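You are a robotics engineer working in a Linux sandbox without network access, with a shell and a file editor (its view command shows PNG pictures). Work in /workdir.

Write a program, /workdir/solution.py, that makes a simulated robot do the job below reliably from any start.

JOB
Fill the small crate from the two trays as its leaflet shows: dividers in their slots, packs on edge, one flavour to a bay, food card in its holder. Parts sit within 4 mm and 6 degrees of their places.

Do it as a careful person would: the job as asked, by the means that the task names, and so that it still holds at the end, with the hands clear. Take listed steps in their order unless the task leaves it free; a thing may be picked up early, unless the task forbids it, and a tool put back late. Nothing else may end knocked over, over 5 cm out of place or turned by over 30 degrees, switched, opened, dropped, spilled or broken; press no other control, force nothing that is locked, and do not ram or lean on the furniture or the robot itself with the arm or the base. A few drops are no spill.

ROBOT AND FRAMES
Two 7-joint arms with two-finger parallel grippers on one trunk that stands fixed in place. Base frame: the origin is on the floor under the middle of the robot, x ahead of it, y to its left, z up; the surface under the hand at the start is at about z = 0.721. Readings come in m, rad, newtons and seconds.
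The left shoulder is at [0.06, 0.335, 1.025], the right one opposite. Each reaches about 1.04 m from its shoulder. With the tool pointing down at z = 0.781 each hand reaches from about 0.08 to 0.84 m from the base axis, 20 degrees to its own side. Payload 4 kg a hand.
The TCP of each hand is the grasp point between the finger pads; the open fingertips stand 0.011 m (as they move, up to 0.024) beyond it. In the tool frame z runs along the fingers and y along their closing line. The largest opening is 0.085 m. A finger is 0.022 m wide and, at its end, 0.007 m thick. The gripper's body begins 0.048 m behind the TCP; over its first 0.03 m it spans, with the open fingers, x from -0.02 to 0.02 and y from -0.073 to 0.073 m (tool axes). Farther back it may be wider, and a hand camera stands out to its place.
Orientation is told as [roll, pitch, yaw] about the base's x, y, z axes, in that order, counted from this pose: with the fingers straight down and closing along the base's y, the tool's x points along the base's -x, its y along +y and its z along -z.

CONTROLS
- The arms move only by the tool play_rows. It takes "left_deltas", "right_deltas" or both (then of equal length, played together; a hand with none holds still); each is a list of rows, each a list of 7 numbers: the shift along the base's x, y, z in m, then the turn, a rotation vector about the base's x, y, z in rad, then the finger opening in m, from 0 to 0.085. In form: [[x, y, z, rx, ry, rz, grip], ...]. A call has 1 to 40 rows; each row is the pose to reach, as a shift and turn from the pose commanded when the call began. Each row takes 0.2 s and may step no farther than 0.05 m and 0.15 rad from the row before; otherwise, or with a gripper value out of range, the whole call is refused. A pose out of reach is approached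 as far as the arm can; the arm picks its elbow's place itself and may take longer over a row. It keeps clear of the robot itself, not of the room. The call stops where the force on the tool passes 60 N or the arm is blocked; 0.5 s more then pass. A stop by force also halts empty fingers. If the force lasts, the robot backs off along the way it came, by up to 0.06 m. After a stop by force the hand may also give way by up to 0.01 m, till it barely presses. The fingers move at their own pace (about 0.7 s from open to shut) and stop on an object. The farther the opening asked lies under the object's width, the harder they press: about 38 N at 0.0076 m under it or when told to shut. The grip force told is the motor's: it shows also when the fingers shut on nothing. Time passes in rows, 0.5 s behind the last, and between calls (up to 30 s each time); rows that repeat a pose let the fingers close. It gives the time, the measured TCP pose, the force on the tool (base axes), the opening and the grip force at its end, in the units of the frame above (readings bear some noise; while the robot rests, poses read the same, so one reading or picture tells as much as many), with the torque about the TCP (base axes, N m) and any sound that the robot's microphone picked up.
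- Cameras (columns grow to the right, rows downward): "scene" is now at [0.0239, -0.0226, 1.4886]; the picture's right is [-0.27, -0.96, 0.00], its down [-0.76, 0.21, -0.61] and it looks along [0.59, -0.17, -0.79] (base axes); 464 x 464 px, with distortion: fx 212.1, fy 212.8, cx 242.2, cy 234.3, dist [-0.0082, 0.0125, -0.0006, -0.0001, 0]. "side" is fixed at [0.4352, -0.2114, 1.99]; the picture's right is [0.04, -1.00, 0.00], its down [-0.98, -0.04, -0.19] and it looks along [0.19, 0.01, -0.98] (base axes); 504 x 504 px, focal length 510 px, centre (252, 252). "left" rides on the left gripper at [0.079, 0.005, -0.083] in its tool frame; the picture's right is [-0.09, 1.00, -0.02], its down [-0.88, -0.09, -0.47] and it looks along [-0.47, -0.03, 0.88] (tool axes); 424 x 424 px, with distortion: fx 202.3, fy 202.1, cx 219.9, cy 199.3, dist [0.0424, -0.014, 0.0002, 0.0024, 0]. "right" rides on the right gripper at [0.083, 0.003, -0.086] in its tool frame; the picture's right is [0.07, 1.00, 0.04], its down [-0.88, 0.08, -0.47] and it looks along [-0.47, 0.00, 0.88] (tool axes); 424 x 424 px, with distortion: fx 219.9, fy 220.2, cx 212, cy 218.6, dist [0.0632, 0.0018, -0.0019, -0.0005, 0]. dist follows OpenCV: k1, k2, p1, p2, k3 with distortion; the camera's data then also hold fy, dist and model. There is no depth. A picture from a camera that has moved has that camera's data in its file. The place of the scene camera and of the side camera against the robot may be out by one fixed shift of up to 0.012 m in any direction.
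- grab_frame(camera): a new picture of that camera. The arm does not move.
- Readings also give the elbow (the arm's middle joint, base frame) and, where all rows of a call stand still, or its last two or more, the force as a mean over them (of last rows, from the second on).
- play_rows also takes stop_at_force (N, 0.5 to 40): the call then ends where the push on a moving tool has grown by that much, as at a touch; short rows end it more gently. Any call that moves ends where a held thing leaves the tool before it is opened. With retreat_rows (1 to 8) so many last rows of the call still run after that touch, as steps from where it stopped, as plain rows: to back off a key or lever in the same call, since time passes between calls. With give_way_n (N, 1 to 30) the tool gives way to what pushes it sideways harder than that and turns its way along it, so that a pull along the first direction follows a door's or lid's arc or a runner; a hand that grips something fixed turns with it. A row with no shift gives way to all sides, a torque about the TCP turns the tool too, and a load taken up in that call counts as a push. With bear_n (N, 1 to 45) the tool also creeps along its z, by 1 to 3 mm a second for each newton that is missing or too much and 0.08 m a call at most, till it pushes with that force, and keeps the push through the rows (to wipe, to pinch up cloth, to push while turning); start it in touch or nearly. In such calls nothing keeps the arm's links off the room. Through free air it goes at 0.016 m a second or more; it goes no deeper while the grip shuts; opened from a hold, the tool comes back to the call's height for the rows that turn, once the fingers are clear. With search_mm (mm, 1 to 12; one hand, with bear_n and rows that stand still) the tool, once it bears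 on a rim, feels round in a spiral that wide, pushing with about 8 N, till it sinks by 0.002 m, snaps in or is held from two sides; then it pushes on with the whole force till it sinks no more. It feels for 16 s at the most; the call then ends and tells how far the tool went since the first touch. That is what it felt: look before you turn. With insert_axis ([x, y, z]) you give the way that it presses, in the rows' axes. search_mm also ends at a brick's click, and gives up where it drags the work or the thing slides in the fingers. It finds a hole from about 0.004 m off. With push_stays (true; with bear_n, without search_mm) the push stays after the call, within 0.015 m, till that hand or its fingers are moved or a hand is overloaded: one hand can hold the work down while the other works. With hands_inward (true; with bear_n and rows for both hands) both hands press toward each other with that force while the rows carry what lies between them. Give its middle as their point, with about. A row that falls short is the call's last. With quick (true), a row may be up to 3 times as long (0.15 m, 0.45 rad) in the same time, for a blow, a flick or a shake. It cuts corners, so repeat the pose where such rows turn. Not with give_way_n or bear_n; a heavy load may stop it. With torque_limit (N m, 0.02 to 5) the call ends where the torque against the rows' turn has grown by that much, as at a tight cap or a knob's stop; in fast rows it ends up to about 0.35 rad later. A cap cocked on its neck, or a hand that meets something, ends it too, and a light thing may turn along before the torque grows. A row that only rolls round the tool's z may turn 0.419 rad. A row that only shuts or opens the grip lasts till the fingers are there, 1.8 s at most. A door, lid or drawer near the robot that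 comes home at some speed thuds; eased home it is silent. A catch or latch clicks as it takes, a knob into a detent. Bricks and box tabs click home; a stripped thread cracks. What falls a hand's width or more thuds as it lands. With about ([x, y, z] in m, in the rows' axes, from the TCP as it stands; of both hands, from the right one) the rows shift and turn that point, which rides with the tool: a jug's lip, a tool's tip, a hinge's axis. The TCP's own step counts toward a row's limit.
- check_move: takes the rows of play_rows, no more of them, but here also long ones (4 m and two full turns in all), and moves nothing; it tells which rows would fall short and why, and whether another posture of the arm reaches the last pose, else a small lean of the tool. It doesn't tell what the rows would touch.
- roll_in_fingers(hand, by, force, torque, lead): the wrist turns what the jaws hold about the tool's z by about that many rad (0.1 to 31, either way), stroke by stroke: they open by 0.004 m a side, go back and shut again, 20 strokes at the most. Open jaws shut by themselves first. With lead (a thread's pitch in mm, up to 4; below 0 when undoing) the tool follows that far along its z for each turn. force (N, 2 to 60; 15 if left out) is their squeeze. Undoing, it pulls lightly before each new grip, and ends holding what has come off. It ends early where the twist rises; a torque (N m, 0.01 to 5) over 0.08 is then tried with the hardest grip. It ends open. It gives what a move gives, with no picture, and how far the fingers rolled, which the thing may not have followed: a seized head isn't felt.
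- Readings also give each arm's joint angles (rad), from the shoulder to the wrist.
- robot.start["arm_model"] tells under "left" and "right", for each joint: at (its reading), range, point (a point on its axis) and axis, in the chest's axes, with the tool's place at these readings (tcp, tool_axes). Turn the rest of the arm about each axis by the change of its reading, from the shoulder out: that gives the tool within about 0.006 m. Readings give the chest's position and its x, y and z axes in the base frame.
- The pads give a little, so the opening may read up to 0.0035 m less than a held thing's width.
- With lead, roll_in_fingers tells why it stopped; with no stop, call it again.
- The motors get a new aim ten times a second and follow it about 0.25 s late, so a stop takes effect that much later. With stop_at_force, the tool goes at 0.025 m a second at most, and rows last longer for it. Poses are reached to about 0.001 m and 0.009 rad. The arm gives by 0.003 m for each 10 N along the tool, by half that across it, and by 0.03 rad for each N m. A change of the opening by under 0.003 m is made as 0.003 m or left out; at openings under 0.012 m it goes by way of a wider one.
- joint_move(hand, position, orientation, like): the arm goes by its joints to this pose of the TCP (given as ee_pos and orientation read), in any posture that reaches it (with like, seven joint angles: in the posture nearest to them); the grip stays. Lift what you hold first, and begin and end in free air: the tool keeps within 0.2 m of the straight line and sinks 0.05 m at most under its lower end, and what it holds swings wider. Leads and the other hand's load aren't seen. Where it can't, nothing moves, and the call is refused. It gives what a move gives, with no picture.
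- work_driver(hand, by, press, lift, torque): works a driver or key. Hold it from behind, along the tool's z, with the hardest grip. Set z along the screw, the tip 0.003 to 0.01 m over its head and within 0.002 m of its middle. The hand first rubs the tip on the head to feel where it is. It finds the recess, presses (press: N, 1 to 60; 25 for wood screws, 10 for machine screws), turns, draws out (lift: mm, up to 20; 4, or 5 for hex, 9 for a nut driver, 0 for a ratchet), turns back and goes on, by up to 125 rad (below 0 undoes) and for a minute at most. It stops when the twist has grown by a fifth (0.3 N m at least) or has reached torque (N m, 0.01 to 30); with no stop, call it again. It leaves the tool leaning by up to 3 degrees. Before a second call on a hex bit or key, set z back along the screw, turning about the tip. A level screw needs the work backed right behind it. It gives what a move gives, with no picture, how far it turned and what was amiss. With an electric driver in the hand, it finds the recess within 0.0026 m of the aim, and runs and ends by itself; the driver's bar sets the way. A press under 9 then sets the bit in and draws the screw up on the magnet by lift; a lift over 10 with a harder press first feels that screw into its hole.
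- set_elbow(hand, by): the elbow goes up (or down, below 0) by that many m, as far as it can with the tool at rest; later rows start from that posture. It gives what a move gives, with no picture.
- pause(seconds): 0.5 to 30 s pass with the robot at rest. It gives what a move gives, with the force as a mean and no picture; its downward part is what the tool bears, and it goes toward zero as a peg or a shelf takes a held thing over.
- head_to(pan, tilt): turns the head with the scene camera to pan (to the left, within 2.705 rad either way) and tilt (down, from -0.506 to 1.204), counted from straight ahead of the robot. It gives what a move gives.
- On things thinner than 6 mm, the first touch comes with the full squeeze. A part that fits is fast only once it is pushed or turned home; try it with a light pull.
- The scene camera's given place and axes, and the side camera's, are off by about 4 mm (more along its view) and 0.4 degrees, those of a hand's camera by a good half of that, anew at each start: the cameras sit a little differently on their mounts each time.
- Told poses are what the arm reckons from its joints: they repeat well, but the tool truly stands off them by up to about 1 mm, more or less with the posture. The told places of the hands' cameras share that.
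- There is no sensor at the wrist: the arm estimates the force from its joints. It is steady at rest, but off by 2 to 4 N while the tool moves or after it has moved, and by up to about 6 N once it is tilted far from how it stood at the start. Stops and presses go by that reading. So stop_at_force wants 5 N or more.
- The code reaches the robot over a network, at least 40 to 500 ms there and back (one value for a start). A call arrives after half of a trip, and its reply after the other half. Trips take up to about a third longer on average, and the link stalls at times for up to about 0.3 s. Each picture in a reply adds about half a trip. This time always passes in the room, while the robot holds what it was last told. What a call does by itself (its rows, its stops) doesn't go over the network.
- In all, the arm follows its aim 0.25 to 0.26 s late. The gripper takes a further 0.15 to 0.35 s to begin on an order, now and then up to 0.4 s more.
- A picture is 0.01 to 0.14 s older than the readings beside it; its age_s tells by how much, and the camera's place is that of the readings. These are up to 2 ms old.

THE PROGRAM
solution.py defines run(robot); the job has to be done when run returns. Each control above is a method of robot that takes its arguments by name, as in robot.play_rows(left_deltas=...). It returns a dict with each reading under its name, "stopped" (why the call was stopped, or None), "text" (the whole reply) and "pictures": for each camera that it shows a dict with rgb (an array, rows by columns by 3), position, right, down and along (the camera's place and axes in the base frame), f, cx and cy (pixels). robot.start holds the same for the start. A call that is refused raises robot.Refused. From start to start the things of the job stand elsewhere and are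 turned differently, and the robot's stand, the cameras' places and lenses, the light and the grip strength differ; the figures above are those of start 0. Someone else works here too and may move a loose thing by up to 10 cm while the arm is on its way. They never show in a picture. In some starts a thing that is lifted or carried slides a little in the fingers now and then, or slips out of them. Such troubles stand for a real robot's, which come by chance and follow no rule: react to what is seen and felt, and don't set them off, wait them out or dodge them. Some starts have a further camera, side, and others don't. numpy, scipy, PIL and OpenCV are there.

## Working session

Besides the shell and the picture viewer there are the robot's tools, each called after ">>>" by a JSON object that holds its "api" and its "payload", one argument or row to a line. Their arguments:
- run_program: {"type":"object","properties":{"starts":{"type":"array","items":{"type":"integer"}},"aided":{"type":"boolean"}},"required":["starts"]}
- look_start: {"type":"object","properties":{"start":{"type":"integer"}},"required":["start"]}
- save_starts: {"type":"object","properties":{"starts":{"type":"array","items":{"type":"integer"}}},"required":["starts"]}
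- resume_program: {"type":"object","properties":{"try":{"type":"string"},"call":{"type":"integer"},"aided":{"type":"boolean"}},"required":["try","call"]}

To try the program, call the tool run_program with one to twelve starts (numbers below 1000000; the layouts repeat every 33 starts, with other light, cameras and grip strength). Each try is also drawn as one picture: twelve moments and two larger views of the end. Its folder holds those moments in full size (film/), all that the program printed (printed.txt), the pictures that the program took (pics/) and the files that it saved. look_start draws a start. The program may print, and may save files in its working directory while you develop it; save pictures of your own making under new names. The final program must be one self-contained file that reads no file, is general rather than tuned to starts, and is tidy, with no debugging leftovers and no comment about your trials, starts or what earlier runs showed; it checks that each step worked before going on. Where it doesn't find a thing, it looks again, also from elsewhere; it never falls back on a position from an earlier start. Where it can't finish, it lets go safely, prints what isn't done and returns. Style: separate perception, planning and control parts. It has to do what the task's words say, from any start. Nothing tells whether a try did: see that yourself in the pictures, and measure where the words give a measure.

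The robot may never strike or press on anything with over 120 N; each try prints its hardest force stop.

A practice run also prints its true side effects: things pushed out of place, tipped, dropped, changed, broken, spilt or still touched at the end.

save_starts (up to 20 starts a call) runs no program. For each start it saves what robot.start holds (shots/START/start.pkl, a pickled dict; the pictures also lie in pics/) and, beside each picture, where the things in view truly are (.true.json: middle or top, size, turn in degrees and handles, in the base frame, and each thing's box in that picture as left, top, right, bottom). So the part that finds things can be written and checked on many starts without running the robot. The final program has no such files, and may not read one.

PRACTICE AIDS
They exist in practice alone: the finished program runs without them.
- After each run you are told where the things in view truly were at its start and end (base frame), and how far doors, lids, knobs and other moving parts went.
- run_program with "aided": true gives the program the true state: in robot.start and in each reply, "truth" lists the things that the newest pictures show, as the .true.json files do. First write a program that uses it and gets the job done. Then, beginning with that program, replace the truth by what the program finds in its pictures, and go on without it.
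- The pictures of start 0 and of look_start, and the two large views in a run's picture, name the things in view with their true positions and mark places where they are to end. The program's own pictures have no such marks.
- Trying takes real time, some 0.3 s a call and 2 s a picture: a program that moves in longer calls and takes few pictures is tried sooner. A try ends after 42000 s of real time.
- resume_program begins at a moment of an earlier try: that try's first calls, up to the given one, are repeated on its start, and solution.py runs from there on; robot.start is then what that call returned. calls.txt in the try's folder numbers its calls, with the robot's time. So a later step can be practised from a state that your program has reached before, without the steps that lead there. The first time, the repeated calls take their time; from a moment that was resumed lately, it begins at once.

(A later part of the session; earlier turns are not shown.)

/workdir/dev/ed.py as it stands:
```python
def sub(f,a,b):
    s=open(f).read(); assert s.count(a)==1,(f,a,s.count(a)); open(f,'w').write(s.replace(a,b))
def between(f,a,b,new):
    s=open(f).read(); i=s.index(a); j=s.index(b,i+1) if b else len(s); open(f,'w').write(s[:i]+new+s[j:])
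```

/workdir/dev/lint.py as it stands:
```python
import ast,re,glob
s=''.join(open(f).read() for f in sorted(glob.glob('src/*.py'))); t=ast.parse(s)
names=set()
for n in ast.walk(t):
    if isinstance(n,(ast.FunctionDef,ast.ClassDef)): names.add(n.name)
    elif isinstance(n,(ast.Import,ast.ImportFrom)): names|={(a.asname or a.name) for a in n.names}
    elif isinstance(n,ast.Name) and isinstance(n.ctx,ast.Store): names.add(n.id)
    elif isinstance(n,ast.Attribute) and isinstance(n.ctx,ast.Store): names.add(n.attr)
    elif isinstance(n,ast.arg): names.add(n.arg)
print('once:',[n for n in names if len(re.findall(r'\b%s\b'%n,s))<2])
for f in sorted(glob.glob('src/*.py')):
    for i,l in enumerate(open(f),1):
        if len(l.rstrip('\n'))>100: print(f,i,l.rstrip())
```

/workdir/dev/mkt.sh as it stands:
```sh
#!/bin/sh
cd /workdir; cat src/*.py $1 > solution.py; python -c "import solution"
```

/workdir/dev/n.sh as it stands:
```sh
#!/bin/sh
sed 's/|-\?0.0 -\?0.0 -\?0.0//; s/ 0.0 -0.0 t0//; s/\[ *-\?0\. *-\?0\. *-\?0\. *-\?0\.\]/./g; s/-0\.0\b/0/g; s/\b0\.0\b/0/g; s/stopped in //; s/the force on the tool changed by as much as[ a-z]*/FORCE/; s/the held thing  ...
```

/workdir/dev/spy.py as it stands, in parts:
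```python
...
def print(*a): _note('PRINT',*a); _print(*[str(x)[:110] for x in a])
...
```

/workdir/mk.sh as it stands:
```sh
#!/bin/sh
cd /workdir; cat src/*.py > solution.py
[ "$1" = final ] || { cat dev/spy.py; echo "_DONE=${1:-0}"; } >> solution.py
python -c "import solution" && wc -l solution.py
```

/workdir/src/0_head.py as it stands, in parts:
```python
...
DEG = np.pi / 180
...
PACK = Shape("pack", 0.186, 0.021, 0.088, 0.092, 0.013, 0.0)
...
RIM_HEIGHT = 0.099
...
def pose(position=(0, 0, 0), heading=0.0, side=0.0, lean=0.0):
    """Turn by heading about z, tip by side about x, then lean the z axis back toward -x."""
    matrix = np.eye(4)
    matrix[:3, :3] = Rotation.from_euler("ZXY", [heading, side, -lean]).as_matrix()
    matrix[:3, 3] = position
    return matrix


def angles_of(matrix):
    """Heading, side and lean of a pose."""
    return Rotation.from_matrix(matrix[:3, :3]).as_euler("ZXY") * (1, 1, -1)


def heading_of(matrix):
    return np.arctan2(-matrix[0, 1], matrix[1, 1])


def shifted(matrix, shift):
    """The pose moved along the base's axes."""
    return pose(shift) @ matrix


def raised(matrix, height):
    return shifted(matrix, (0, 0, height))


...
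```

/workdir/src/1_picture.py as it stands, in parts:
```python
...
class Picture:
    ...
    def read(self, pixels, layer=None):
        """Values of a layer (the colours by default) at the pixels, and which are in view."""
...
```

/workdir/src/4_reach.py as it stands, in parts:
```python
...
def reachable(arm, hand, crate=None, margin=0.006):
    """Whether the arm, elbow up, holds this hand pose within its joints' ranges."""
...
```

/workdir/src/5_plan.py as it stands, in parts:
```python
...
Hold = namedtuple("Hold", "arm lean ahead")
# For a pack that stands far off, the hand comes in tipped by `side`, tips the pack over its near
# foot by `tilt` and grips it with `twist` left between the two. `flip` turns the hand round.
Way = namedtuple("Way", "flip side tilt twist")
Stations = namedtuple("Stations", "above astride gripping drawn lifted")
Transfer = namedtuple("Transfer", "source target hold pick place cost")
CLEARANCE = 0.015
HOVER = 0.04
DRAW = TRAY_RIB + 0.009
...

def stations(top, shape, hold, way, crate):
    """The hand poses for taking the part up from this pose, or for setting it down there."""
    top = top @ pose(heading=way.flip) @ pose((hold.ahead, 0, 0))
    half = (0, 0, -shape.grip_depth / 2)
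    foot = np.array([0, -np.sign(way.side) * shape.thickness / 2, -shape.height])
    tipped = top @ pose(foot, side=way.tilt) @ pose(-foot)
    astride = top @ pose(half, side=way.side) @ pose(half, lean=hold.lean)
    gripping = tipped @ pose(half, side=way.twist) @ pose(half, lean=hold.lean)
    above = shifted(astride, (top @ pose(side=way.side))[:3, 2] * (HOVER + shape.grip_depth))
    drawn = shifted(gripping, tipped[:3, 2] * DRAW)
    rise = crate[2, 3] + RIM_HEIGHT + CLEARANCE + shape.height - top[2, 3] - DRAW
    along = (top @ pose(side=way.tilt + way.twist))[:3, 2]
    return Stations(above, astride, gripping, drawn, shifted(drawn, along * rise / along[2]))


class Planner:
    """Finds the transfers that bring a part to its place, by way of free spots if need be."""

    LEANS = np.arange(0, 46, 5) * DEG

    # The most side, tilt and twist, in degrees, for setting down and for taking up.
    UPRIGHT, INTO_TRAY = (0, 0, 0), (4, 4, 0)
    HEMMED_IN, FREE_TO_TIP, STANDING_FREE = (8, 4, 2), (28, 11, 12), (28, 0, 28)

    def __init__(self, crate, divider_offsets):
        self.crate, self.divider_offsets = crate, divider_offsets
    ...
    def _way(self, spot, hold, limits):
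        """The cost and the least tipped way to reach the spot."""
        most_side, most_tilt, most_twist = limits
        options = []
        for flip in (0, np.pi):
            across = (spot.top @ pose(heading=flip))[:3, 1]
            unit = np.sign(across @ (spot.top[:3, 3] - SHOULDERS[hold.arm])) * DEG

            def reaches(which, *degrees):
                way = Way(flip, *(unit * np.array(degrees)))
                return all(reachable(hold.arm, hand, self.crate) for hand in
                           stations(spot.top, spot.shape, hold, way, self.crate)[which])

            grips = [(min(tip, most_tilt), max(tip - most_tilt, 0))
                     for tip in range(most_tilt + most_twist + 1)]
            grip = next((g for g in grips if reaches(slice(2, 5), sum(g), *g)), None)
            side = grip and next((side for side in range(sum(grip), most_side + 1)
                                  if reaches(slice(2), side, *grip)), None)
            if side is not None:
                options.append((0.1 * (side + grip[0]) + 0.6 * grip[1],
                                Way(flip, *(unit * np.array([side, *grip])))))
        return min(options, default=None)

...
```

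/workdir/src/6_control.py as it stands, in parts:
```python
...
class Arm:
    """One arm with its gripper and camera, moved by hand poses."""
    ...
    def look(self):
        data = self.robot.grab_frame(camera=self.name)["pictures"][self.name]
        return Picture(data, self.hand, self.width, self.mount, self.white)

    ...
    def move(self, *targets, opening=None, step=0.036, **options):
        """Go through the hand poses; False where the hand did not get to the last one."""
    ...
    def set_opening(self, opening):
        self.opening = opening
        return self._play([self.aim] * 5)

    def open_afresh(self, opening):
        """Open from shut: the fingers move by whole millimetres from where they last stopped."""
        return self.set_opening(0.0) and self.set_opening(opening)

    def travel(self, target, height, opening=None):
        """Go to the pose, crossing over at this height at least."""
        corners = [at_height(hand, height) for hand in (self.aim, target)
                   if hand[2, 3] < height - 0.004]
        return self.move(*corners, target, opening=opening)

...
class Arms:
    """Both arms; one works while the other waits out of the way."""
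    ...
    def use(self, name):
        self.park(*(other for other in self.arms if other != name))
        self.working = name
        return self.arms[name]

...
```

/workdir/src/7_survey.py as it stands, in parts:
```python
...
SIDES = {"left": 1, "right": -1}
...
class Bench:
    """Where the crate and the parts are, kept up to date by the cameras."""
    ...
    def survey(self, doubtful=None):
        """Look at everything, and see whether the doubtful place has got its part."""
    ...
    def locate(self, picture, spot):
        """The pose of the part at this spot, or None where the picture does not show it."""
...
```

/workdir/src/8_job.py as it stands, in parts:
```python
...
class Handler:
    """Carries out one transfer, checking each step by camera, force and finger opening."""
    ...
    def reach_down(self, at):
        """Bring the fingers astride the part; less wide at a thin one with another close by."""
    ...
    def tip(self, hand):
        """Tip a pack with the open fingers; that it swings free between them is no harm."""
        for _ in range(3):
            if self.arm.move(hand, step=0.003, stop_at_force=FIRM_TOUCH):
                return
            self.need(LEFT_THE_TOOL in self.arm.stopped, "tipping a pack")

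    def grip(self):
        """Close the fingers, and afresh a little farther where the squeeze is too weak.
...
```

```bash
cd /workdir && cat dev/p1.py; python dev/p1.py 2>&1 | tail -35 | cut -c1-140 > v/p_old.txt; python - <<'E'
exec(open('dev/ed.py').read())
between('src/5_plan.py','def stations(top','class Planner','''def stations(top, shape, hold, way, crate):
    """The hand poses for taking the part up from this pose, or for setting it down there.

    The part's lower half rises plumb over its seat, so that it drops back in if it slips.
    """
    def tipped(side, *pivot):
        return top @ pose(pivot, side=side) @ pose(np.negative(pivot))

    def hand(part, twist=0.0):
        half = (0, 0, -shape.grip_depth / 2)
        return part @ pose(half, side=twist) @ pose(half, lean=hold.lean)

    def aloft(side, height):
        return raised(hand(tipped(side, 0, 0, -0.75 * shape.height)), height)

    top = top @ pose(heading=way.flip) @ pose((hold.ahead, 0, 0))
    astride = hand(top, way.side)
    above = shifted(astride, (top @ pose(side=way.side))[:3, 2] * (HOVER + shape.grip_depth))
    on_its_foot = tipped(way.tilt, 0, -np.sign(way.side) * shape.thickness / 2, -shape.height)
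    rise = crate[2, 3] + RIM_HEIGHT + CLEARANCE + shape.height - top[2, 3]
    return Stations(above, astride, hand(on_its_foot, way.twist),
                    aloft(way.tilt + way.twist, DRAW), aloft(way.side, rise))


''')
sub('src/5_plan.py','''            def reaches(which, *degrees):
                way = Way(flip, *(unit * np.array(degrees)))
                return all(reachable(hold.arm, hand, self.crate) for hand in
                           stations(spot.top, spot.shape, hold, way, self.crate)[which])
''','''            def reaches(names, *degrees):
                way = Way(flip, *(unit * np.array(degrees)))
                at = stations(spot.top, spot.shape, hold, way, self.crate)
                return all(reachable(hold.arm, getattr(at, name), self.crate) for name in names)
''')
sub('src/5_plan.py',"reaches(slice(2, 5), sum(g), *g)",'reaches(("gripping", "drawn"), sum(g), *g)')
sub('src/5_plan.py',"reaches(slice(2), side, *grip)",'reaches(("above", "astride", "lifted"), side, *grip)')
sub('src/5_plan.py','''# For a pack that stands far off, the hand comes in tipped by `side`, tips the pack over its near
# foot by `tilt` and grips it with `twist` left between the two. `flip` turns the hand round.''','''# For a pack that stands far off, the hand comes and goes tipped by `side`, tips the pack over its
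# near foot by `tilt` and grips it with `twist` left between the two. `flip` turns the hand round.''')
E
python dev/p1.py 2>&1 | tail -35 | cut -c1-140 > v/p_new.txt; paste -d'\n' v/p_old.txt v/p_new.txt | cut -c1-110
```

```text
exec(open('dev/d.py').read())
def layout(s):
    T=truth(s); c=true_crate(T); crate=Carrier(c)
    P=sorted([t for t in T if 'pack' in t['name']],key=lambda t:relative(c,top(t))[0,3])
    L=[t for t in P if relative(c,top(t))[1,3]>0]; R=[t for t in P if relative(c,top(t))[1,3]<0]
    full={f[0]:f for f in FLAVOURS}; rng=np.random.default_rng(s)
    stock=[]
    def fr(t):
        f=top(t)@pose(heading=np.pi/2)
        return f if f[0,0]>0 else f@pose(heading=np.pi)
    fl,fr_=fr(L[0]),fr(R[0])
    k0=max(0,int(round((relative(c,fr_)[0,3]+.2)/.04))); fr_=fr_@pose((-.04*k0,0,0))
    kinds=[[None]*8,[None]*7]
    for kk,F,G in((kinds[0],fl,L),(kinds[1],fr_,R)):
        for t in G:
            k=int(round(relative(F,top(t))[0,3]/.04))
            if 0<=k<len(kk): kk[k]=full[t['name'][0]]
    rest=[f for f in FLAVOURS for _ in range(3-(kinds[0]+kinds[1]).count(f))]; rng.shuffle(rest)
    for kk,F in zip(kinds,(fl,fr_)):
        tr=Carrier(F,True); prev=None
        for k in range(len(kk)):
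            prev=Spot(tr,pose((.04*k,0,0),np.pi/2),PACK,kk[k] or rest.pop(),nearer=prev); prev.tag='%s%d'%('LR'[F is fr_],k); stock.append(prev)
    for t in T:
        for w,sh in(('divider',DIVIDER),('food',CARD)):
            if w in t['name']: sp=Spot(Carrier(top(t)),np.eye(4),sh,sh.name); sp.tag=w[0]; stock.append(sp)
    return crate,stock
for s in map(int,sys.argv[1:]) if len(sys.argv)>1 else range(33):
    crate,stock=layout(s); places,bays=lay_out(crate); pl=Planner(crate.frame,dict(left=.02,right=.02)); out=[]; t0=time.time(); n=0
    for i,b in enumerate(bays): b.tag='B%d'%i
    for i,p in enumerate(places):
        p.tag=p.wants[0]
        stands=bays[FLAVOURS.index(p.wants)+1:] if p.shape is PACK else []
        r=pl.route(p,stock,stands)
        if r is None: out.append('FAIL'+p.tag); continue
        for m in r:
            m.target.holds,m.source.holds=m.source.holds,None; n+=1
            if len(r)>1 or m.pick.side or m.hold.lean>36*DEG or len(sys.argv)>1: out.append('%s>%s%s%d%s'%(m.source.tag,m.target.tag,m.hold.arm[0],round(m.hold.lean/DEG),'(%d,%d,%d)'%tuple(np.round(np.abs(m.pick[1:])/DEG)) if m.pick.side else '')+('[%d]'%round(abs(m.place.side)/DEG) if m.place.side else ''))
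    print(s,n,'%.0fs'%(time.time()-t0),' '.join(out))
0 23 4s L4>sr40(1,1,0) L2>pr25(1,1,0) R6>vr10(1,1,0) L5>R0r40(7,6,0) L6>R5r45(13,10,0) L7>R1r45(24,11,8) R1>vr
0 23 6s L1>sr20(1,0,0) L4>sr40(1,0,0) L2>pr25(2,0,0) R6>vr10(1,0,0) L0>vr15(1,0,0) L5>R5r45(5,3,0) L6>R6r45(13
1 20 4s R4>sr35(2,2,0) R5>vr20(6,6,0) R6>or10(11,10,0)
1 20 6s R4>sr35(3,0,0) R5>vr20(7,4,0) R6>or10(13,10,0)
2 20 3s R6>cr10(2,2,0)
2 20 5s R6>cr10(3,0,0)
3 20 4s L7>pl5(3,3,0)
3 20 5s L7>pl5(4,1,0)
4 20 4s 
4 20 6s 
5 20 4s R6>or5(2,2,0)
5 20 5s R6>or0(3,0,0)
6 21 4s R4>sr45(1,1,0) L7>vl10(1,1,0) R5>R0r0(3,3,0) R6>cr20(9,8,0)
6 21 6s R4>sr45(1,0,0) L7>vl10(1,0,0) R5>R0r0(4,1,0) R6>cr20(10,8,0)
7 20 3s 
7 20 5s 
8 21 4s L7>vl25(2,2,0) L3>cl40 L5>L0l0 L0>or15
8 21 5s L7>vl25(3,0,0) L3>cl40 L5>L0l0 L0>or15
9 20 4s 
9 20 5s 
10 21 4s L7>pl15(4,4,0) L3>cl40 L5>L0l0 L0>or15
10 21 5s L7>pl15(6,2,0) L3>cl40 L5>L0l0 L0>or15
11 20 3s L7>sl0(5,4,1)
11 20 5s L7>sl0(6,3,0)
12 20 4s 
12 20 5s 
13 22 4s L6>L0l10(5,4,1) L7>vl25(11,9,0) L0>or25(3,3,0) L5>R0l40 R0>or0
13 22 6s L6>L0l0(7,4,0) L7>vl25(12,10,0) L0>or25(4,0,0) L5>L0l5(1,0,0) L0>or25(4,0,0)
14 20 4s R5>sr25(6,4,2) R4>cr15(1,1,0) L5>ol45 R6>or10(12,10,0)
14 20 6s R5>sr25(7,4,0) R4>cr15(1,0,0) L5>ol45 R6>or15(13,11,0)
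15 20 4s 
15 20 5s 
16 20 4s L7>pl30(6,4,2) L6>vl15(2,2,0) L5>ol40
16 20 6s L7>pl20(8,4,1) L6>vl15(3,0,0) L5>ol40
17 20 3s 
17 20 5s 
18 20 4s 
18 20 5s 
19 23 4s L4>sr45(2,2,0) L5>R3r45(11,8,0) L6>L2l10(18,11,4) L7>L1l0(26,11,12) L1>pr20 L3>cr25(6,6,0)
19 23 6s L4>sr45(2,1,0) R6>pr15(1,0,0) L2>pr25(2,0,0) L5>R3r40(13,10,0) L6>L2l0(19,11,5) L7>L1l0(26,11,12) L1>
20 21 4s L6>vr40(3,3,0) L3>cr20(1,1,0) L7>cl35(17,11,2) L5>L0l0(1,1,0) L0>or10
20 21 5s L6>vr40(4,2,0) L3>cr20(1,0,0) L7>cl35(17,11,3) L5>L0l0(1,0,0) L0>or10
21 23 4s R6>sr20(2,2,0) L4>sl25(4,4,0) L5>R2r45(9,7,0) L6>L2l5(17,11,3) L7>L1l5(24,11,10) L1>pr30 L2>cr25(7,7,
21 23 6s R6>sr20(2,0,0) L4>sl25(5,2,0) L5>R2r45(9,7,0) L6>L2l10(17,11,4) L7>L1l5(24,11,10) L1>pr30 L2>cr25(10,
22 20 4s L5>ol45
22 20 5s L5>ol45
23 21 4s L4>sl25(2,2,0) L6>pr45(5,4,1) L7>R4r45(15,11,0) R4>vr0 L3>cr25(1,1,0) L5>or25(12,11,0)
23 21 6s L4>sl25(3,0,0) L2>pr20(1,0,0) L6>pr45(6,4,0) L7>R4r45(15,11,1) R4>vr0 L3>cr25(2,0,0) L5>or25(14,10,0)
24 20 3s L6>pl10(1,1,0) L7>vl20(5,5,0) L5>ol45(2,2,0)
24 20 5s L6>pl10(1,0,0) L7>vl20(7,4,0) L5>ol45(2,0,0)
25 20 4s 
25 20 5s 
26 21 4s R6>L4l45(3,3,0) L4>sl0 R5>or15(4,4,0)
26 21 5s R6>L4l45(4,1,0) L4>sl0 R2>pl20(1,0,0) L7>vl5(1,0,0) R5>or15(5,2,0)
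27 20 4s L7>cl25(5,4,1) L6>ol40(1,1,0)
27 20 5s L7>cl25(7,4,0) L6>ol40(1,0,0)
28 20 4s L7>vl15(1,1,0) R6>vr15(5,4,1) R5>cr5(1,1,0) L5>ol45(2,1,0)
28 20 6s L7>vl15(2,0,0) R6>vr10(7,4,0) R5>cr10(1,0,0) L5>ol45(2,0,0)
29 20 3s R5>or10(1,1,0) R6>or10(6,6,0)
29 20 5s R5>or10(2,0,0) R6>or10(8,5,0)
30 20 4s L6>cl35(2,2,0) L7>cl40(10,8,0) L5>or20(7,7,0)
30 20 6s L3>cr15(1,0,0) L6>cl35(3,1,0) L7>cl40(11,9,0) L5>or20(9,5,0)
31 20 4s 
31 20 6s 
32 20 4s L5>or15(3,3,0) L7>or15(13,11,1)
32 20 6s L5>or15(4,0,0) L7>or15(15,11,1)
```

```bash
cd /workdir && cat > dev/t_slip.py <<'E'


def run(robot):
    arm=Arm(robot,'left'); h=arm.hand; far=abs(angles_of(h)[1])>.2; arm.opening=0.01915 if far else .01815
    def tr(r): return [(t['centre'],t.get('tilt')) for t in r.get('truth') or [] if 'pack' in t['name'] and t['centre'][0]>h[0,3]-.05 and abs(t['centre'][1]-h[1,3])<.06]
    def st(t): print(t,arm.reply['time'],(arm.hand[:3,3]*1e3).round(1),(angles_of(arm.hand)/DEG).round(1),'%.1f %.1f'%(arm.width*1e3,arm.squeeze),arm.stopped[:50],tr(arm.reply))
    way=Way(0,*(np.array((-26,-11,-12) if far else (7,5,0))*DEG)); hold=Hold('left',0 if far else 20*DEG,0)
    top=h@np.linalg.inv(stations(np.eye(4),PACK,hold,way,np.eye(4)).gripping); top=pose(top[:3,3],heading_of(top))
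    at=stations(top,PACK,hold,way,raised(top,-.092)); print(top[:3,3])
    arm.move(at.drawn,at.lifted,step=.012); st('lift')
    for i in range(3): r=robot.grab_frame(camera='left')
    print(tr(r))
E
dev/mkt.sh dev/t_slip.py
```

```text
(no output)
```

>>> {"api": "resume_program", "payload": {
  "try": "053_start712",
  "call": 276,
  "aided": true
}}

```text
start 712: the program ran to its end; ended at 720 s after 4 calls; force stops 0; side effects: none; picture: runs/065_start712/film.png
truly, at the start (base frame, m): small blue crate middle [0.766, -0.211, 0.762], turned -99.0 degrees; card divider middle [0.628, -0.08, 0.749], turned -99.0 degrees; card divider middle [0.594, -0.293, 0.749], turned 81.0 degrees; card divider middle [0.6, -0.075, 0.749], turned -99.0 degrees; card divider middle [0.566, -0.288, 0.749], turned 81.0 degrees; food card middle [0.564, -0.169, 0.753], turned 83.0 degrees; vanilla tray pack middle [0.624, 0.171, 0.76], turned -99.0 degrees; strawberry tray pack middle [0.664, 0.164, 0.76], turned -99.0 degrees; pandan tray pack middle [0.703, 0.158, 0.76], turned -99.0 degrees; chocolate tray pack middle [0.743, 0.151, 0.76], turned -99.0 degrees; strawberry tray pack middle [0.782, 0.145, 0.76], turned -99.0 degrees; orange tray pack middle [0.822, 0.138, 0.76], turned -99.0 degrees; vanilla tray pack middle [0.861, 0.131, 0.76], turned 81.0 degrees; pandan tray pack middle [0.9, 0.125, 0.76], turned 81.0 degrees; chocolate tray pack middle [0.543, -0.529, 0.76], turned 83.0 degrees; pandan tray pack middle [0.742, -0.552, 0.76], turned 83.0 degrees
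truly, at the end (base frame, m): small blue crate middle [0.766, -0.211, 0.762], turned -99.0 degrees; card divider middle [0.753, -0.327, 0.747], turned 171.0 degrees; card divider middle [0.777, -0.173, 0.747], turned -9.0 degrees; card divider middle [0.764, -0.251, 0.747], turned 171.0 degrees; card divider middle [0.79, -0.096, 0.747], turned -9.0 degrees; food card middle [0.563, -0.169, 0.753], turned 83.0 degrees; vanilla tray pack middle [0.625, 0.171, 0.76], turned -99.0 degrees; strawberry tray pack middle [0.796, -0.057, 0.76], turned 170.0 degrees; pandan tray pack middle [0.783, -0.134, 0.76], turned 171.0 degrees; chocolate tray pack middle [0.743, 0.151, 0.76], turned -99.0 degrees; strawberry tray pack middle [0.792, -0.081, 0.76], turned 171.0 degrees; orange tray pack middle [0.623, -0.538, 0.76], turned 83.0 degrees; vanilla tray pack middle [0.705, 0.157, 0.76], turned -100.0 degrees; pandan tray pack middle [1.012, 0.112, 0.722], turned 68.0 degrees; chocolate tray pack middle [0.543, -0.529, 0.76], turned 83.0 degrees; pandan tray pack middle [0.788, -0.111, 0.76], turned 170.0 degrees
[0.89935913 0.12470912 0.80460788]
lift 718.8 [878.2 128.9 871.7] [ 81.  -25.2  -0.2] 18.9 0.1 stopped in row 8 (left hand): the held thing left  [([0.947, 0.12, 0.757], 160)]
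[([1.012, 0.112, 0.722], 90)]
```

```bash
cd /workdir && sed -i 's/    arm.move(at.drawn,at.lifted,step=.012)/    o=top[:3,1]*.010*np.sign(-top[0,1]); arm.move(shifted(at.drawn,o*.5),shifted(at.lifted,o*1.5),step=.012)/' dev/t_slip.py && dev/mkt.sh dev/t_slip.py
```

```text
(no output)
```

>>> {"api": "resume_program", "payload": {
  "try": "053_start712",
  "call": 276,
  "aided": true
}}

```text
start 712: the program ran to its end; ended at 720 s after 4 calls; force stops 0; side effects: order pandan is still touched; picture: runs/066_start712/film.png
truly, at the start (base frame, m): small blue crate middle [0.766, -0.211, 0.762], turned -99.0 degrees; card divider middle [0.628, -0.08, 0.749], turned -99.0 degrees; card divider middle [0.594, -0.293, 0.749], turned 81.0 degrees; card divider middle [0.6, -0.075, 0.749], turned -99.0 degrees; card divider middle [0.566, -0.288, 0.749], turned 81.0 degrees; food card middle [0.564, -0.169, 0.753], turned 83.0 degrees; vanilla tray pack middle [0.624, 0.171, 0.76], turned -99.0 degrees; strawberry tray pack middle [0.664, 0.164, 0.76], turned -99.0 degrees; pandan tray pack middle [0.703, 0.158, 0.76], turned -99.0 degrees; chocolate tray pack middle [0.743, 0.151, 0.76], turned -99.0 degrees; strawberry tray pack middle [0.782, 0.145, 0.76], turned -99.0 degrees; orange tray pack middle [0.822, 0.138, 0.76], turned -99.0 degrees; vanilla tray pack middle [0.861, 0.131, 0.76], turned 81.0 degrees; pandan tray pack middle [0.9, 0.125, 0.76], turned 81.0 degrees; chocolate tray pack middle [0.543, -0.529, 0.76], turned 83.0 degrees; pandan tray pack middle [0.742, -0.552, 0.76], turned 83.0 degrees
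truly, at the end (base frame, m): small blue crate middle [0.766, -0.211, 0.762], turned -99.0 degrees; card divider middle [0.753, -0.327, 0.747], turned 171.0 degrees; card divider middle [0.777, -0.173, 0.747], turned -9.0 degrees; card divider middle [0.764, -0.251, 0.747], turned 171.0 degrees; card divider middle [0.79, -0.096, 0.747], turned -9.0 degrees; food card middle [0.563, -0.169, 0.753], turned 83.0 degrees; vanilla tray pack middle [0.625, 0.171, 0.76], turned -99.0 degrees; strawberry tray pack middle [0.796, -0.057, 0.76], turned 170.0 degrees; pandan tray pack middle [0.783, -0.134, 0.76], turned 171.0 degrees; chocolate tray pack middle [0.743, 0.151, 0.76], turned -99.0 degrees; strawberry tray pack middle [0.792, -0.081, 0.76], turned 171.0 degrees; orange tray pack middle [0.623, -0.538, 0.76], turned 83.0 degrees; vanilla tray pack middle [0.705, 0.157, 0.76], turned -100.0 degrees; pandan tray pack middle [0.876, 0.128, 0.864], turned 81.0 degrees; chocolate tray pack middle [0.543, -0.529, 0.76], turned 83.0 degrees; pandan tray pack middle [0.788, -0.111, 0.76], turned 170.0 degrees
[0.89935913 0.12470912 0.80460788]
lift 719.4 [862.2 130.5 895.1] [ 81.  -26.   -0.3] 20.5 5.1  [([0.876, 0.128, 0.864], 24)]
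[([0.876, 0.128, 0.864], 24)]
```

```bash
cd /workdir && cat > dev/t_drop.py <<'E'


def run(robot):
    arms = Arms(robot); bench = Bench(robot, arms); bench.survey()
    for name,tray in bench.trays.items():
        arm=arms.use(name)
        plan=[(tray.spots[-1],[((4,2,0),.06),((7,4,0),.04),((7,4,0),.06),((7,4,0),.09)]),
              (tray.spots[3],[((8,4,0),.05),((8,4,0),.075),((8,4,0),.1)]),
              (tray.spots[0],[((12,10,0),.04),((12,10,0),.06),((12,10,0),.09),((17,11,3),.04),((17,11,3),.065),((25,11,11),.04),((25,11,11),.065)])]
        for spot,trials in plan:
            out=[]
            for deg,h in trials:
                flip=0 if spot.top[1,0]*SIDES[name]<0 else np.pi
                unit=np.sign((spot.top@pose(heading=flip))[0,1])*DEG
                way=Way(flip,*(unit*np.array(deg))); H=Handler(bench,Transfer(spot,spot,Hold(name,0,0),way,way,0))
                arm.travel(H.stations(spot.top,way).above,arms.height); arm.open_afresh(.030+.013*abs(way.side))
                def true():
                    T=[t for t in robot.grab_frame(camera=name)['truth'] if spot.holds in t['name']]
                    t=min(T,key=lambda t:np.linalg.norm(np.array(t['centre'])-spot.top[:3,3])); return np.array(t['centre']),t.get('tilt')
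                c0,_=true(); top=bench.locate(arm.look(),spot); at=H.stations(top,way)
                H.reach_down(at); H.tip(at.gripping); H.grip()
                arm.move(at.drawn,between(at.drawn,at.lifted,(h-DRAW)/(.11-DRAW)),step=.012); s=arm.stopped[:1]
                arm.set_opening(.023); robot.pause(seconds=.5); c,t=true(); d=(c-c0)*1e3
                out.append('%d/%d%s:%.0f,%.0f,t%d'%(deg[0],h*1e3,s,d[0],d[2],t))
                if abs(d[2])>2 or t>5: break
            print(name[0],*out)
E
dev/mkt.sh dev/t_drop.py
```

```text
(no output)
```

>>> {"api": "run_program", "payload": {
  "starts": [7,12],
  "aided": true
}}

```text
start 7: the program ran to its end; ended at 531 s after 270 calls; force stops 0; side effects: none; picture: runs/067_start7/film.png
truly, at the start (base frame, m): small blue crate middle [0.658, 0.058, 0.77], turned -86.0 degrees; card divider middle [0.492, 0.154, 0.757], turned -85.0 degrees; card divider middle [0.512, -0.062, 0.757], turned 95.0 degrees; card divider middle [0.464, 0.151, 0.757], turned -85.0 degrees; card divider middle [0.483, -0.064, 0.757], turned 95.0 degrees; food card middle [0.445, 0.041, 0.761], turned 95.0 degrees; vanilla tray pack middle [0.436, 0.389, 0.768], turned -86.0 degrees; strawberry tray pack middle [0.476, 0.392, 0.768], turned -86.0 degrees; pandan tray pack middle [0.516, 0.394, 0.768], turned -86.0 degrees; chocolate tray pack middle [0.556, 0.397, 0.768], turned -86.0 degrees; strawberry tray pack middle [0.595, 0.4, 0.768], turned -86.0 degrees; orange tray pack middle [0.635, 0.402, 0.768], turned -86.0 degrees; vanilla tray pack middle [0.715, 0.408, 0.768], turned 94.0 degrees; pandan tray pack middle [0.594, -0.285, 0.768], turned 94.0 degrees; chocolate tray pack middle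 [0.675, 0.405, 0.768], turned -86.0 degrees; pandan tray pack middle [0.474, -0.292, 0.768], turned 94.0 degrees
truly, at the end (base frame, m): small blue crate middle [0.658, 0.058, 0.77], turned -86.0 degrees; card divider middle [0.492, 0.154, 0.757], turned -85.0 degrees; card divider middle [0.512, -0.062, 0.757], turned 95.0 degrees; card divider middle [0.464, 0.151, 0.757], turned -85.0 degrees; card divider middle [0.483, -0.064, 0.757], turned 95.0 degrees; food card middle [0.445, 0.041, 0.761], turned 95.0 degrees; vanilla tray pack middle [0.443, 0.39, 0.769], turned -86.0 degrees; strawberry tray pack middle [0.475, 0.391, 0.768], turned -86.0 degrees; pandan tray pack middle [0.515, 0.394, 0.768], turned -86.0 degrees; chocolate tray pack middle [0.555, 0.401, 0.768], turned -86.0 degrees; strawberry tray pack middle [0.595, 0.399, 0.768], turned -86.0 degrees; orange tray pack middle [0.635, 0.402, 0.768], turned -86.0 degrees; vanilla tray pack middle [0.714, 0.409, 0.768], turned 94.0 degrees; pandan tray pack middle [0.592, -0.285, 0.768], turned 94.0 degrees; chocolate tray pack middle [0.675, 0.405, 0.768], turned -86.0 degrees; pandan tray pack middle [0.466, -0.294, 0.769], turned 94.0 degrees
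l 4/60:-1,0,t0 7/40:1,0,t0 7/60:0,0,t0 7/90:-1,0,t0
l 8/50:0,0,t0 8/75:0,0,t0 8/100:0,0,t0
l 12/40:-1,0,t0 12/60:8,1,t13
r 4/60:0,0,t0 7/40s:0,0,t0 7/60:0,0,t0 7/90:0,0,t0
r 8/50:-1,0,t0 8/75:0,0,t0 8/100:7,1,t11
r 12/40:-8,1,t13

start 12: the program crashed; ended at 287 s after 141 calls; force stops 0; side effects: none; picture: runs/067_start12/film.png
truly, at the start (base frame, m): small blue crate middle [0.597, 0.099, 0.769], turned -77.0 degrees; card divider middle [0.42, 0.168, 0.756], turned -77.0 degrees; card divider middle [0.469, -0.042, 0.756], turned 103.0 degrees; card divider middle [0.391, 0.161, 0.756], turned -77.0 degrees; card divider middle [0.441, -0.049, 0.756], turned 103.0 degrees; food card middle [0.404, 0.042, 0.76], turned 103.0 degrees; vanilla tray pack middle [0.32, 0.392, 0.767], turned -73.0 degrees; strawberry tray pack middle [0.358, 0.403, 0.767], turned -73.0 degrees; pandan tray pack middle [0.397, 0.415, 0.767], turned -73.0 degrees; chocolate tray pack middle [0.435, 0.427, 0.767], turned -73.0 degrees; strawberry tray pack middle [0.473, 0.439, 0.767], turned -73.0 degrees; orange tray pack middle [0.511, 0.451, 0.767], turned -73.0 degrees; vanilla tray pack middle [0.487, -0.284, 0.767], turned -73.0 degrees; pandan tray pack middle [0.588, 0.475, 0.767], turned 107.0 degrees; chocolate tray pack middle [0.564, -0.261, 0.767], turned 107.0 degrees; pandan tray pack middle [0.526, -0.273, 0.767], turned 107.0 degrees
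truly, at the end (base frame, m): small blue crate middle [0.597, 0.099, 0.769], turned -77.0 degrees; card divider middle [0.42, 0.168, 0.756], turned -77.0 degrees; card divider middle [0.469, -0.042, 0.756], turned 103.0 degrees; card divider middle [0.391, 0.161, 0.756], turned -77.0 degrees; card divider middle [0.441, -0.049, 0.756], turned 103.0 degrees; food card middle [0.404, 0.042, 0.76], turned 103.0 degrees; vanilla tray pack middle [0.32, 0.392, 0.767], turned -73.0 degrees; strawberry tray pack middle [0.358, 0.403, 0.767], turned -73.0 degrees; pandan tray pack middle [0.397, 0.415, 0.767], turned -73.0 degrees; chocolate tray pack middle [0.434, 0.426, 0.767], turned -73.0 degrees; strawberry tray pack middle [0.473, 0.439, 0.767], turned -73.0 degrees; orange tray pack middle [0.511, 0.451, 0.767], turned -73.0 degrees; vanilla tray pack middle [0.487, -0.284, 0.767], turned -73.0 degrees; pandan tray pack middle [0.595, 0.477, 0.769], turned 107.0 degrees; chocolate tray pack middle [0.564, -0.261, 0.767], turned 107.0 degrees; pandan tray pack middle [0.526, -0.273, 0.767], turned 107.0 degrees
l 4/60:-1,0,t0 7/40s:0,0,t0 7/60:0,0,t0 7/90:8,2,t13
l 8/50:0,0,t0 8/75s:0,0,t0 8/100:-1,0,t0
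Traceback (most recent call last):
  File "solution.py", line 1676, in run
    H.reach_down(at); H.tip(at.gripping); H.grip()
    ~~~~~~~~~~~~^^^^
  File "solution.py", line 1447, in reach_down
    self.need(self.arm.move(at.above, at.astride, step=0.005, stop_at_force=FIRM_TOUCH),
    ~~~~~~~~~^^^^^^^^^^^^^^^^^^^^^^^^^^^^^^^^^^^^^^^^^^^^^^^^^^^^^^^^^^^^^^^^^^^^^^^^^^^
  File "solution.py", line 1438, in need
    raise Trouble(f"{doing}: {self.arm.stopped}")
<run_path>.Trouble: reaching down: out of reach
```

```bash
cd /workdir && python dev/lint.py && ./mk.sh && tail -1 runs/067_start12/calls.txt runs/067_start7/calls.txt 2>/dev/null || for s in 12 7; do tail -n 1 runs/067_start$s/calls.txt; done
```

```text
once: ['run']
1745 solution.py
141 287.2 s play_rows
270 531.3 s grab_frame
```

>>> {"api": "resume_program", "payload": {
  "try": "067_start12",
  "call": 139,
  "aided": true
}}

```text
start 12: the program ran to its end; ended at 1214 s after 370 calls; force stops 0; side effects: none; picture: runs/068_start12/film.png
truly, at the start (base frame, m): small blue crate middle [0.597, 0.099, 0.769], turned -77.0 degrees; card divider middle [0.42, 0.168, 0.756], turned -77.0 degrees; card divider middle [0.469, -0.042, 0.756], turned 103.0 degrees; card divider middle [0.391, 0.161, 0.756], turned -77.0 degrees; card divider middle [0.441, -0.049, 0.756], turned 103.0 degrees; food card middle [0.404, 0.042, 0.76], turned 103.0 degrees; vanilla tray pack middle [0.32, 0.392, 0.767], turned -73.0 degrees; strawberry tray pack middle [0.358, 0.403, 0.767], turned -73.0 degrees; pandan tray pack middle [0.397, 0.415, 0.767], turned -73.0 degrees; chocolate tray pack middle [0.435, 0.427, 0.767], turned -73.0 degrees; strawberry tray pack middle [0.473,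 0.439, 0.767], turned -73.0 degrees; orange tray pack middle [0.511, 0.451, 0.767], turned -73.0 degrees; vanilla tray pack middle [0.487, -0.284, 0.767], turned -73.0 degrees; pandan tray pack middle [0.588, 0.475, 0.767], turned 107.0 degrees; chocolate tray pack middle [0.564, -0.261, 0.767], turned 107.0 degrees; pandan tray pack middle [0.526, -0.273, 0.767], turned 107.0 degrees
truly, at the end (base frame, m): small blue crate middle [0.598, 0.099, 0.769], turned -77.0 degrees; card divider middle [0.576, 0.214, 0.754], turned 13.0 degrees; card divider middle [0.612, 0.062, 0.754], turned -167.0 degrees; card divider middle [0.63, -0.013, 0.754], turned -167.0 degrees; card divider middle [0.594, 0.138, 0.754], turned -167.0 degrees; food card middle [0.488, 0.073, 0.806], turned 103.0 degrees; vanilla tray pack middle [0.594, 0.123, 0.767], turned -167.0 degrees; strawberry tray pack middle [0.561, 0.276, 0.767], turned -167.0 degrees; pandan tray pack middle [0.579, 0.199, 0.767], turned -167.0 degrees; chocolate tray pack middle [0.616, 0.048, 0.767], turned -167.0 degrees; strawberry tray pack middle [0.567, 0.251, 0.767], turned -167.0 degrees; orange tray pack middle [0.632, -0.028, 0.767], turned -167.0 degrees; vanilla tray pack middle [0.602, 0.1, 0.767], turned -167.0 degrees; pandan tray pack middle [0.584, 0.175, 0.767], turned 13.0 degrees; chocolate tray pack middle [0.621, 0.025, 0.767], turned 13.0 degrees; pandan tray pack middle [0.59, 0.153, 0.767], turned 13.0 degrees
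The crate is filled.
```

>>> {"api": "resume_program", "payload": {
  "try": "067_start7",
  "call": 270,
  "aided": true
}}

```text
start 7: the program ran to its end; ended at 1723 s after 480 calls; force stops 0; side effects: none; picture: runs/069_start7/film.png
truly, at the start (base frame, m): small blue crate middle [0.658, 0.058, 0.77], turned -86.0 degrees; card divider middle [0.492, 0.154, 0.757], turned -85.0 degrees; card divider middle [0.512, -0.062, 0.757], turned 95.0 degrees; card divider middle [0.464, 0.151, 0.757], turned -85.0 degrees; card divider middle [0.483, -0.064, 0.757], turned 95.0 degrees; food card middle [0.445, 0.041, 0.761], turned 95.0 degrees; vanilla tray pack middle [0.436, 0.389, 0.768], turned -86.0 degrees; strawberry tray pack middle [0.476, 0.392, 0.768], turned -86.0 degrees; pandan tray pack middle [0.516, 0.394, 0.768], turned -86.0 degrees; chocolate tray pack middle [0.556, 0.397, 0.768], turned -86.0 degrees; strawberry tray pack middle [0.595, 0.4, 0.768], turned -86.0 degrees; orange tray pack middle [0.635, 0.402, 0.768], turned -86.0 degrees; vanilla tray pack middle [0.715, 0.408, 0.768], turned 94.0 degrees; pandan tray pack middle [0.594, -0.285, 0.768], turned 94.0 degrees; chocolate tray pack middle [0.675, 0.405, 0.768], turned -86.0 degrees; pandan tray pack middle [0.474, -0.292, 0.768], turned 94.0 degrees
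truly, at the end (base frame, m): small blue crate middle [0.659, 0.058, 0.77], turned -86.0 degrees; card divider middle [0.661, 0.098, 0.755], turned -177.0 degrees; card divider middle [0.672, -0.058, 0.755], turned 4.0 degrees; card divider middle [0.657, 0.175, 0.755], turned -176.0 degrees; card divider middle [0.666, 0.019, 0.755], turned 4.0 degrees; food card middle [0.547, 0.051, 0.807], turned -86.0 degrees; vanilla tray pack middle [0.661, 0.083, 0.768], turned -176.0 degrees; strawberry tray pack middle [0.653, 0.238, 0.768], turned -177.0 degrees; pandan tray pack middle [0.657, 0.161, 0.768], turned -177.0 degrees; chocolate tray pack middle [0.668, 0.005, 0.768], turned -176.0 degrees; strawberry tray pack middle [0.654, 0.214, 0.768], turned -177.0 degrees; orange tray pack middle [0.675, -0.121, 0.768], turned -176.0 degrees; vanilla tray pack middle [0.664, 0.059, 0.768], turned 4.0 degrees; pandan tray pack middle [0.661, 0.112, 0.768], turned 4.0 degrees; chocolate tray pack middle [0.668, -0.019, 0.768], turned -176.0 degrees; pandan tray pack middle [0.659, 0.136, 0.768], turned 3.0 degrees
strawberry pack 1: reaching down: stopped in row 12 (left hand): the force on the tool changed by as much as w
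strawberry pack 2: the pack slipped out while lifting
orange pack 2: the pack slipped out while lifting
The crate is filled.
```

```bash
cd /workdir && cp -r src dev/src_v70 && grep -B4 -A22 "PRINT strawberry pack 1: reach" runs/069_start7/notes.txt | grep -v "^    \|crate #\|NONE" | dev/n.sh | head -12
```

```text
 locate #33 divider 4 0 0 0 TRUE card 0.2 1.0 0.8|0.4
T call 112 t 818.2 strawberry left lean 0 . . [-169. 345.] > [ 0. 180.]
 locate #34 0.2 -0.1 0|-0.1 0 0 s0.87 TRUE stra -0.3 -0.5 0.8|0.2
 ! 117 left t 831.2 row 12 (left hand): FORCE[] [0.6, -0.5, 0.8] tip [-168. 344. 114.]
PRINT strawberry pack 1: reaching down: row 12 (left hand): FORCE; the commanded pose now lies on the row's line, as far along as the tool got
calib share 0.85
survey t 965.0 crate 664.1 58.6 719.6|3.5 0 0 [3.3 1.2 2.9 0.1 0.2 0.1] [-0.2 -0.3 -3.4 -0. 0.1 0. ]
```

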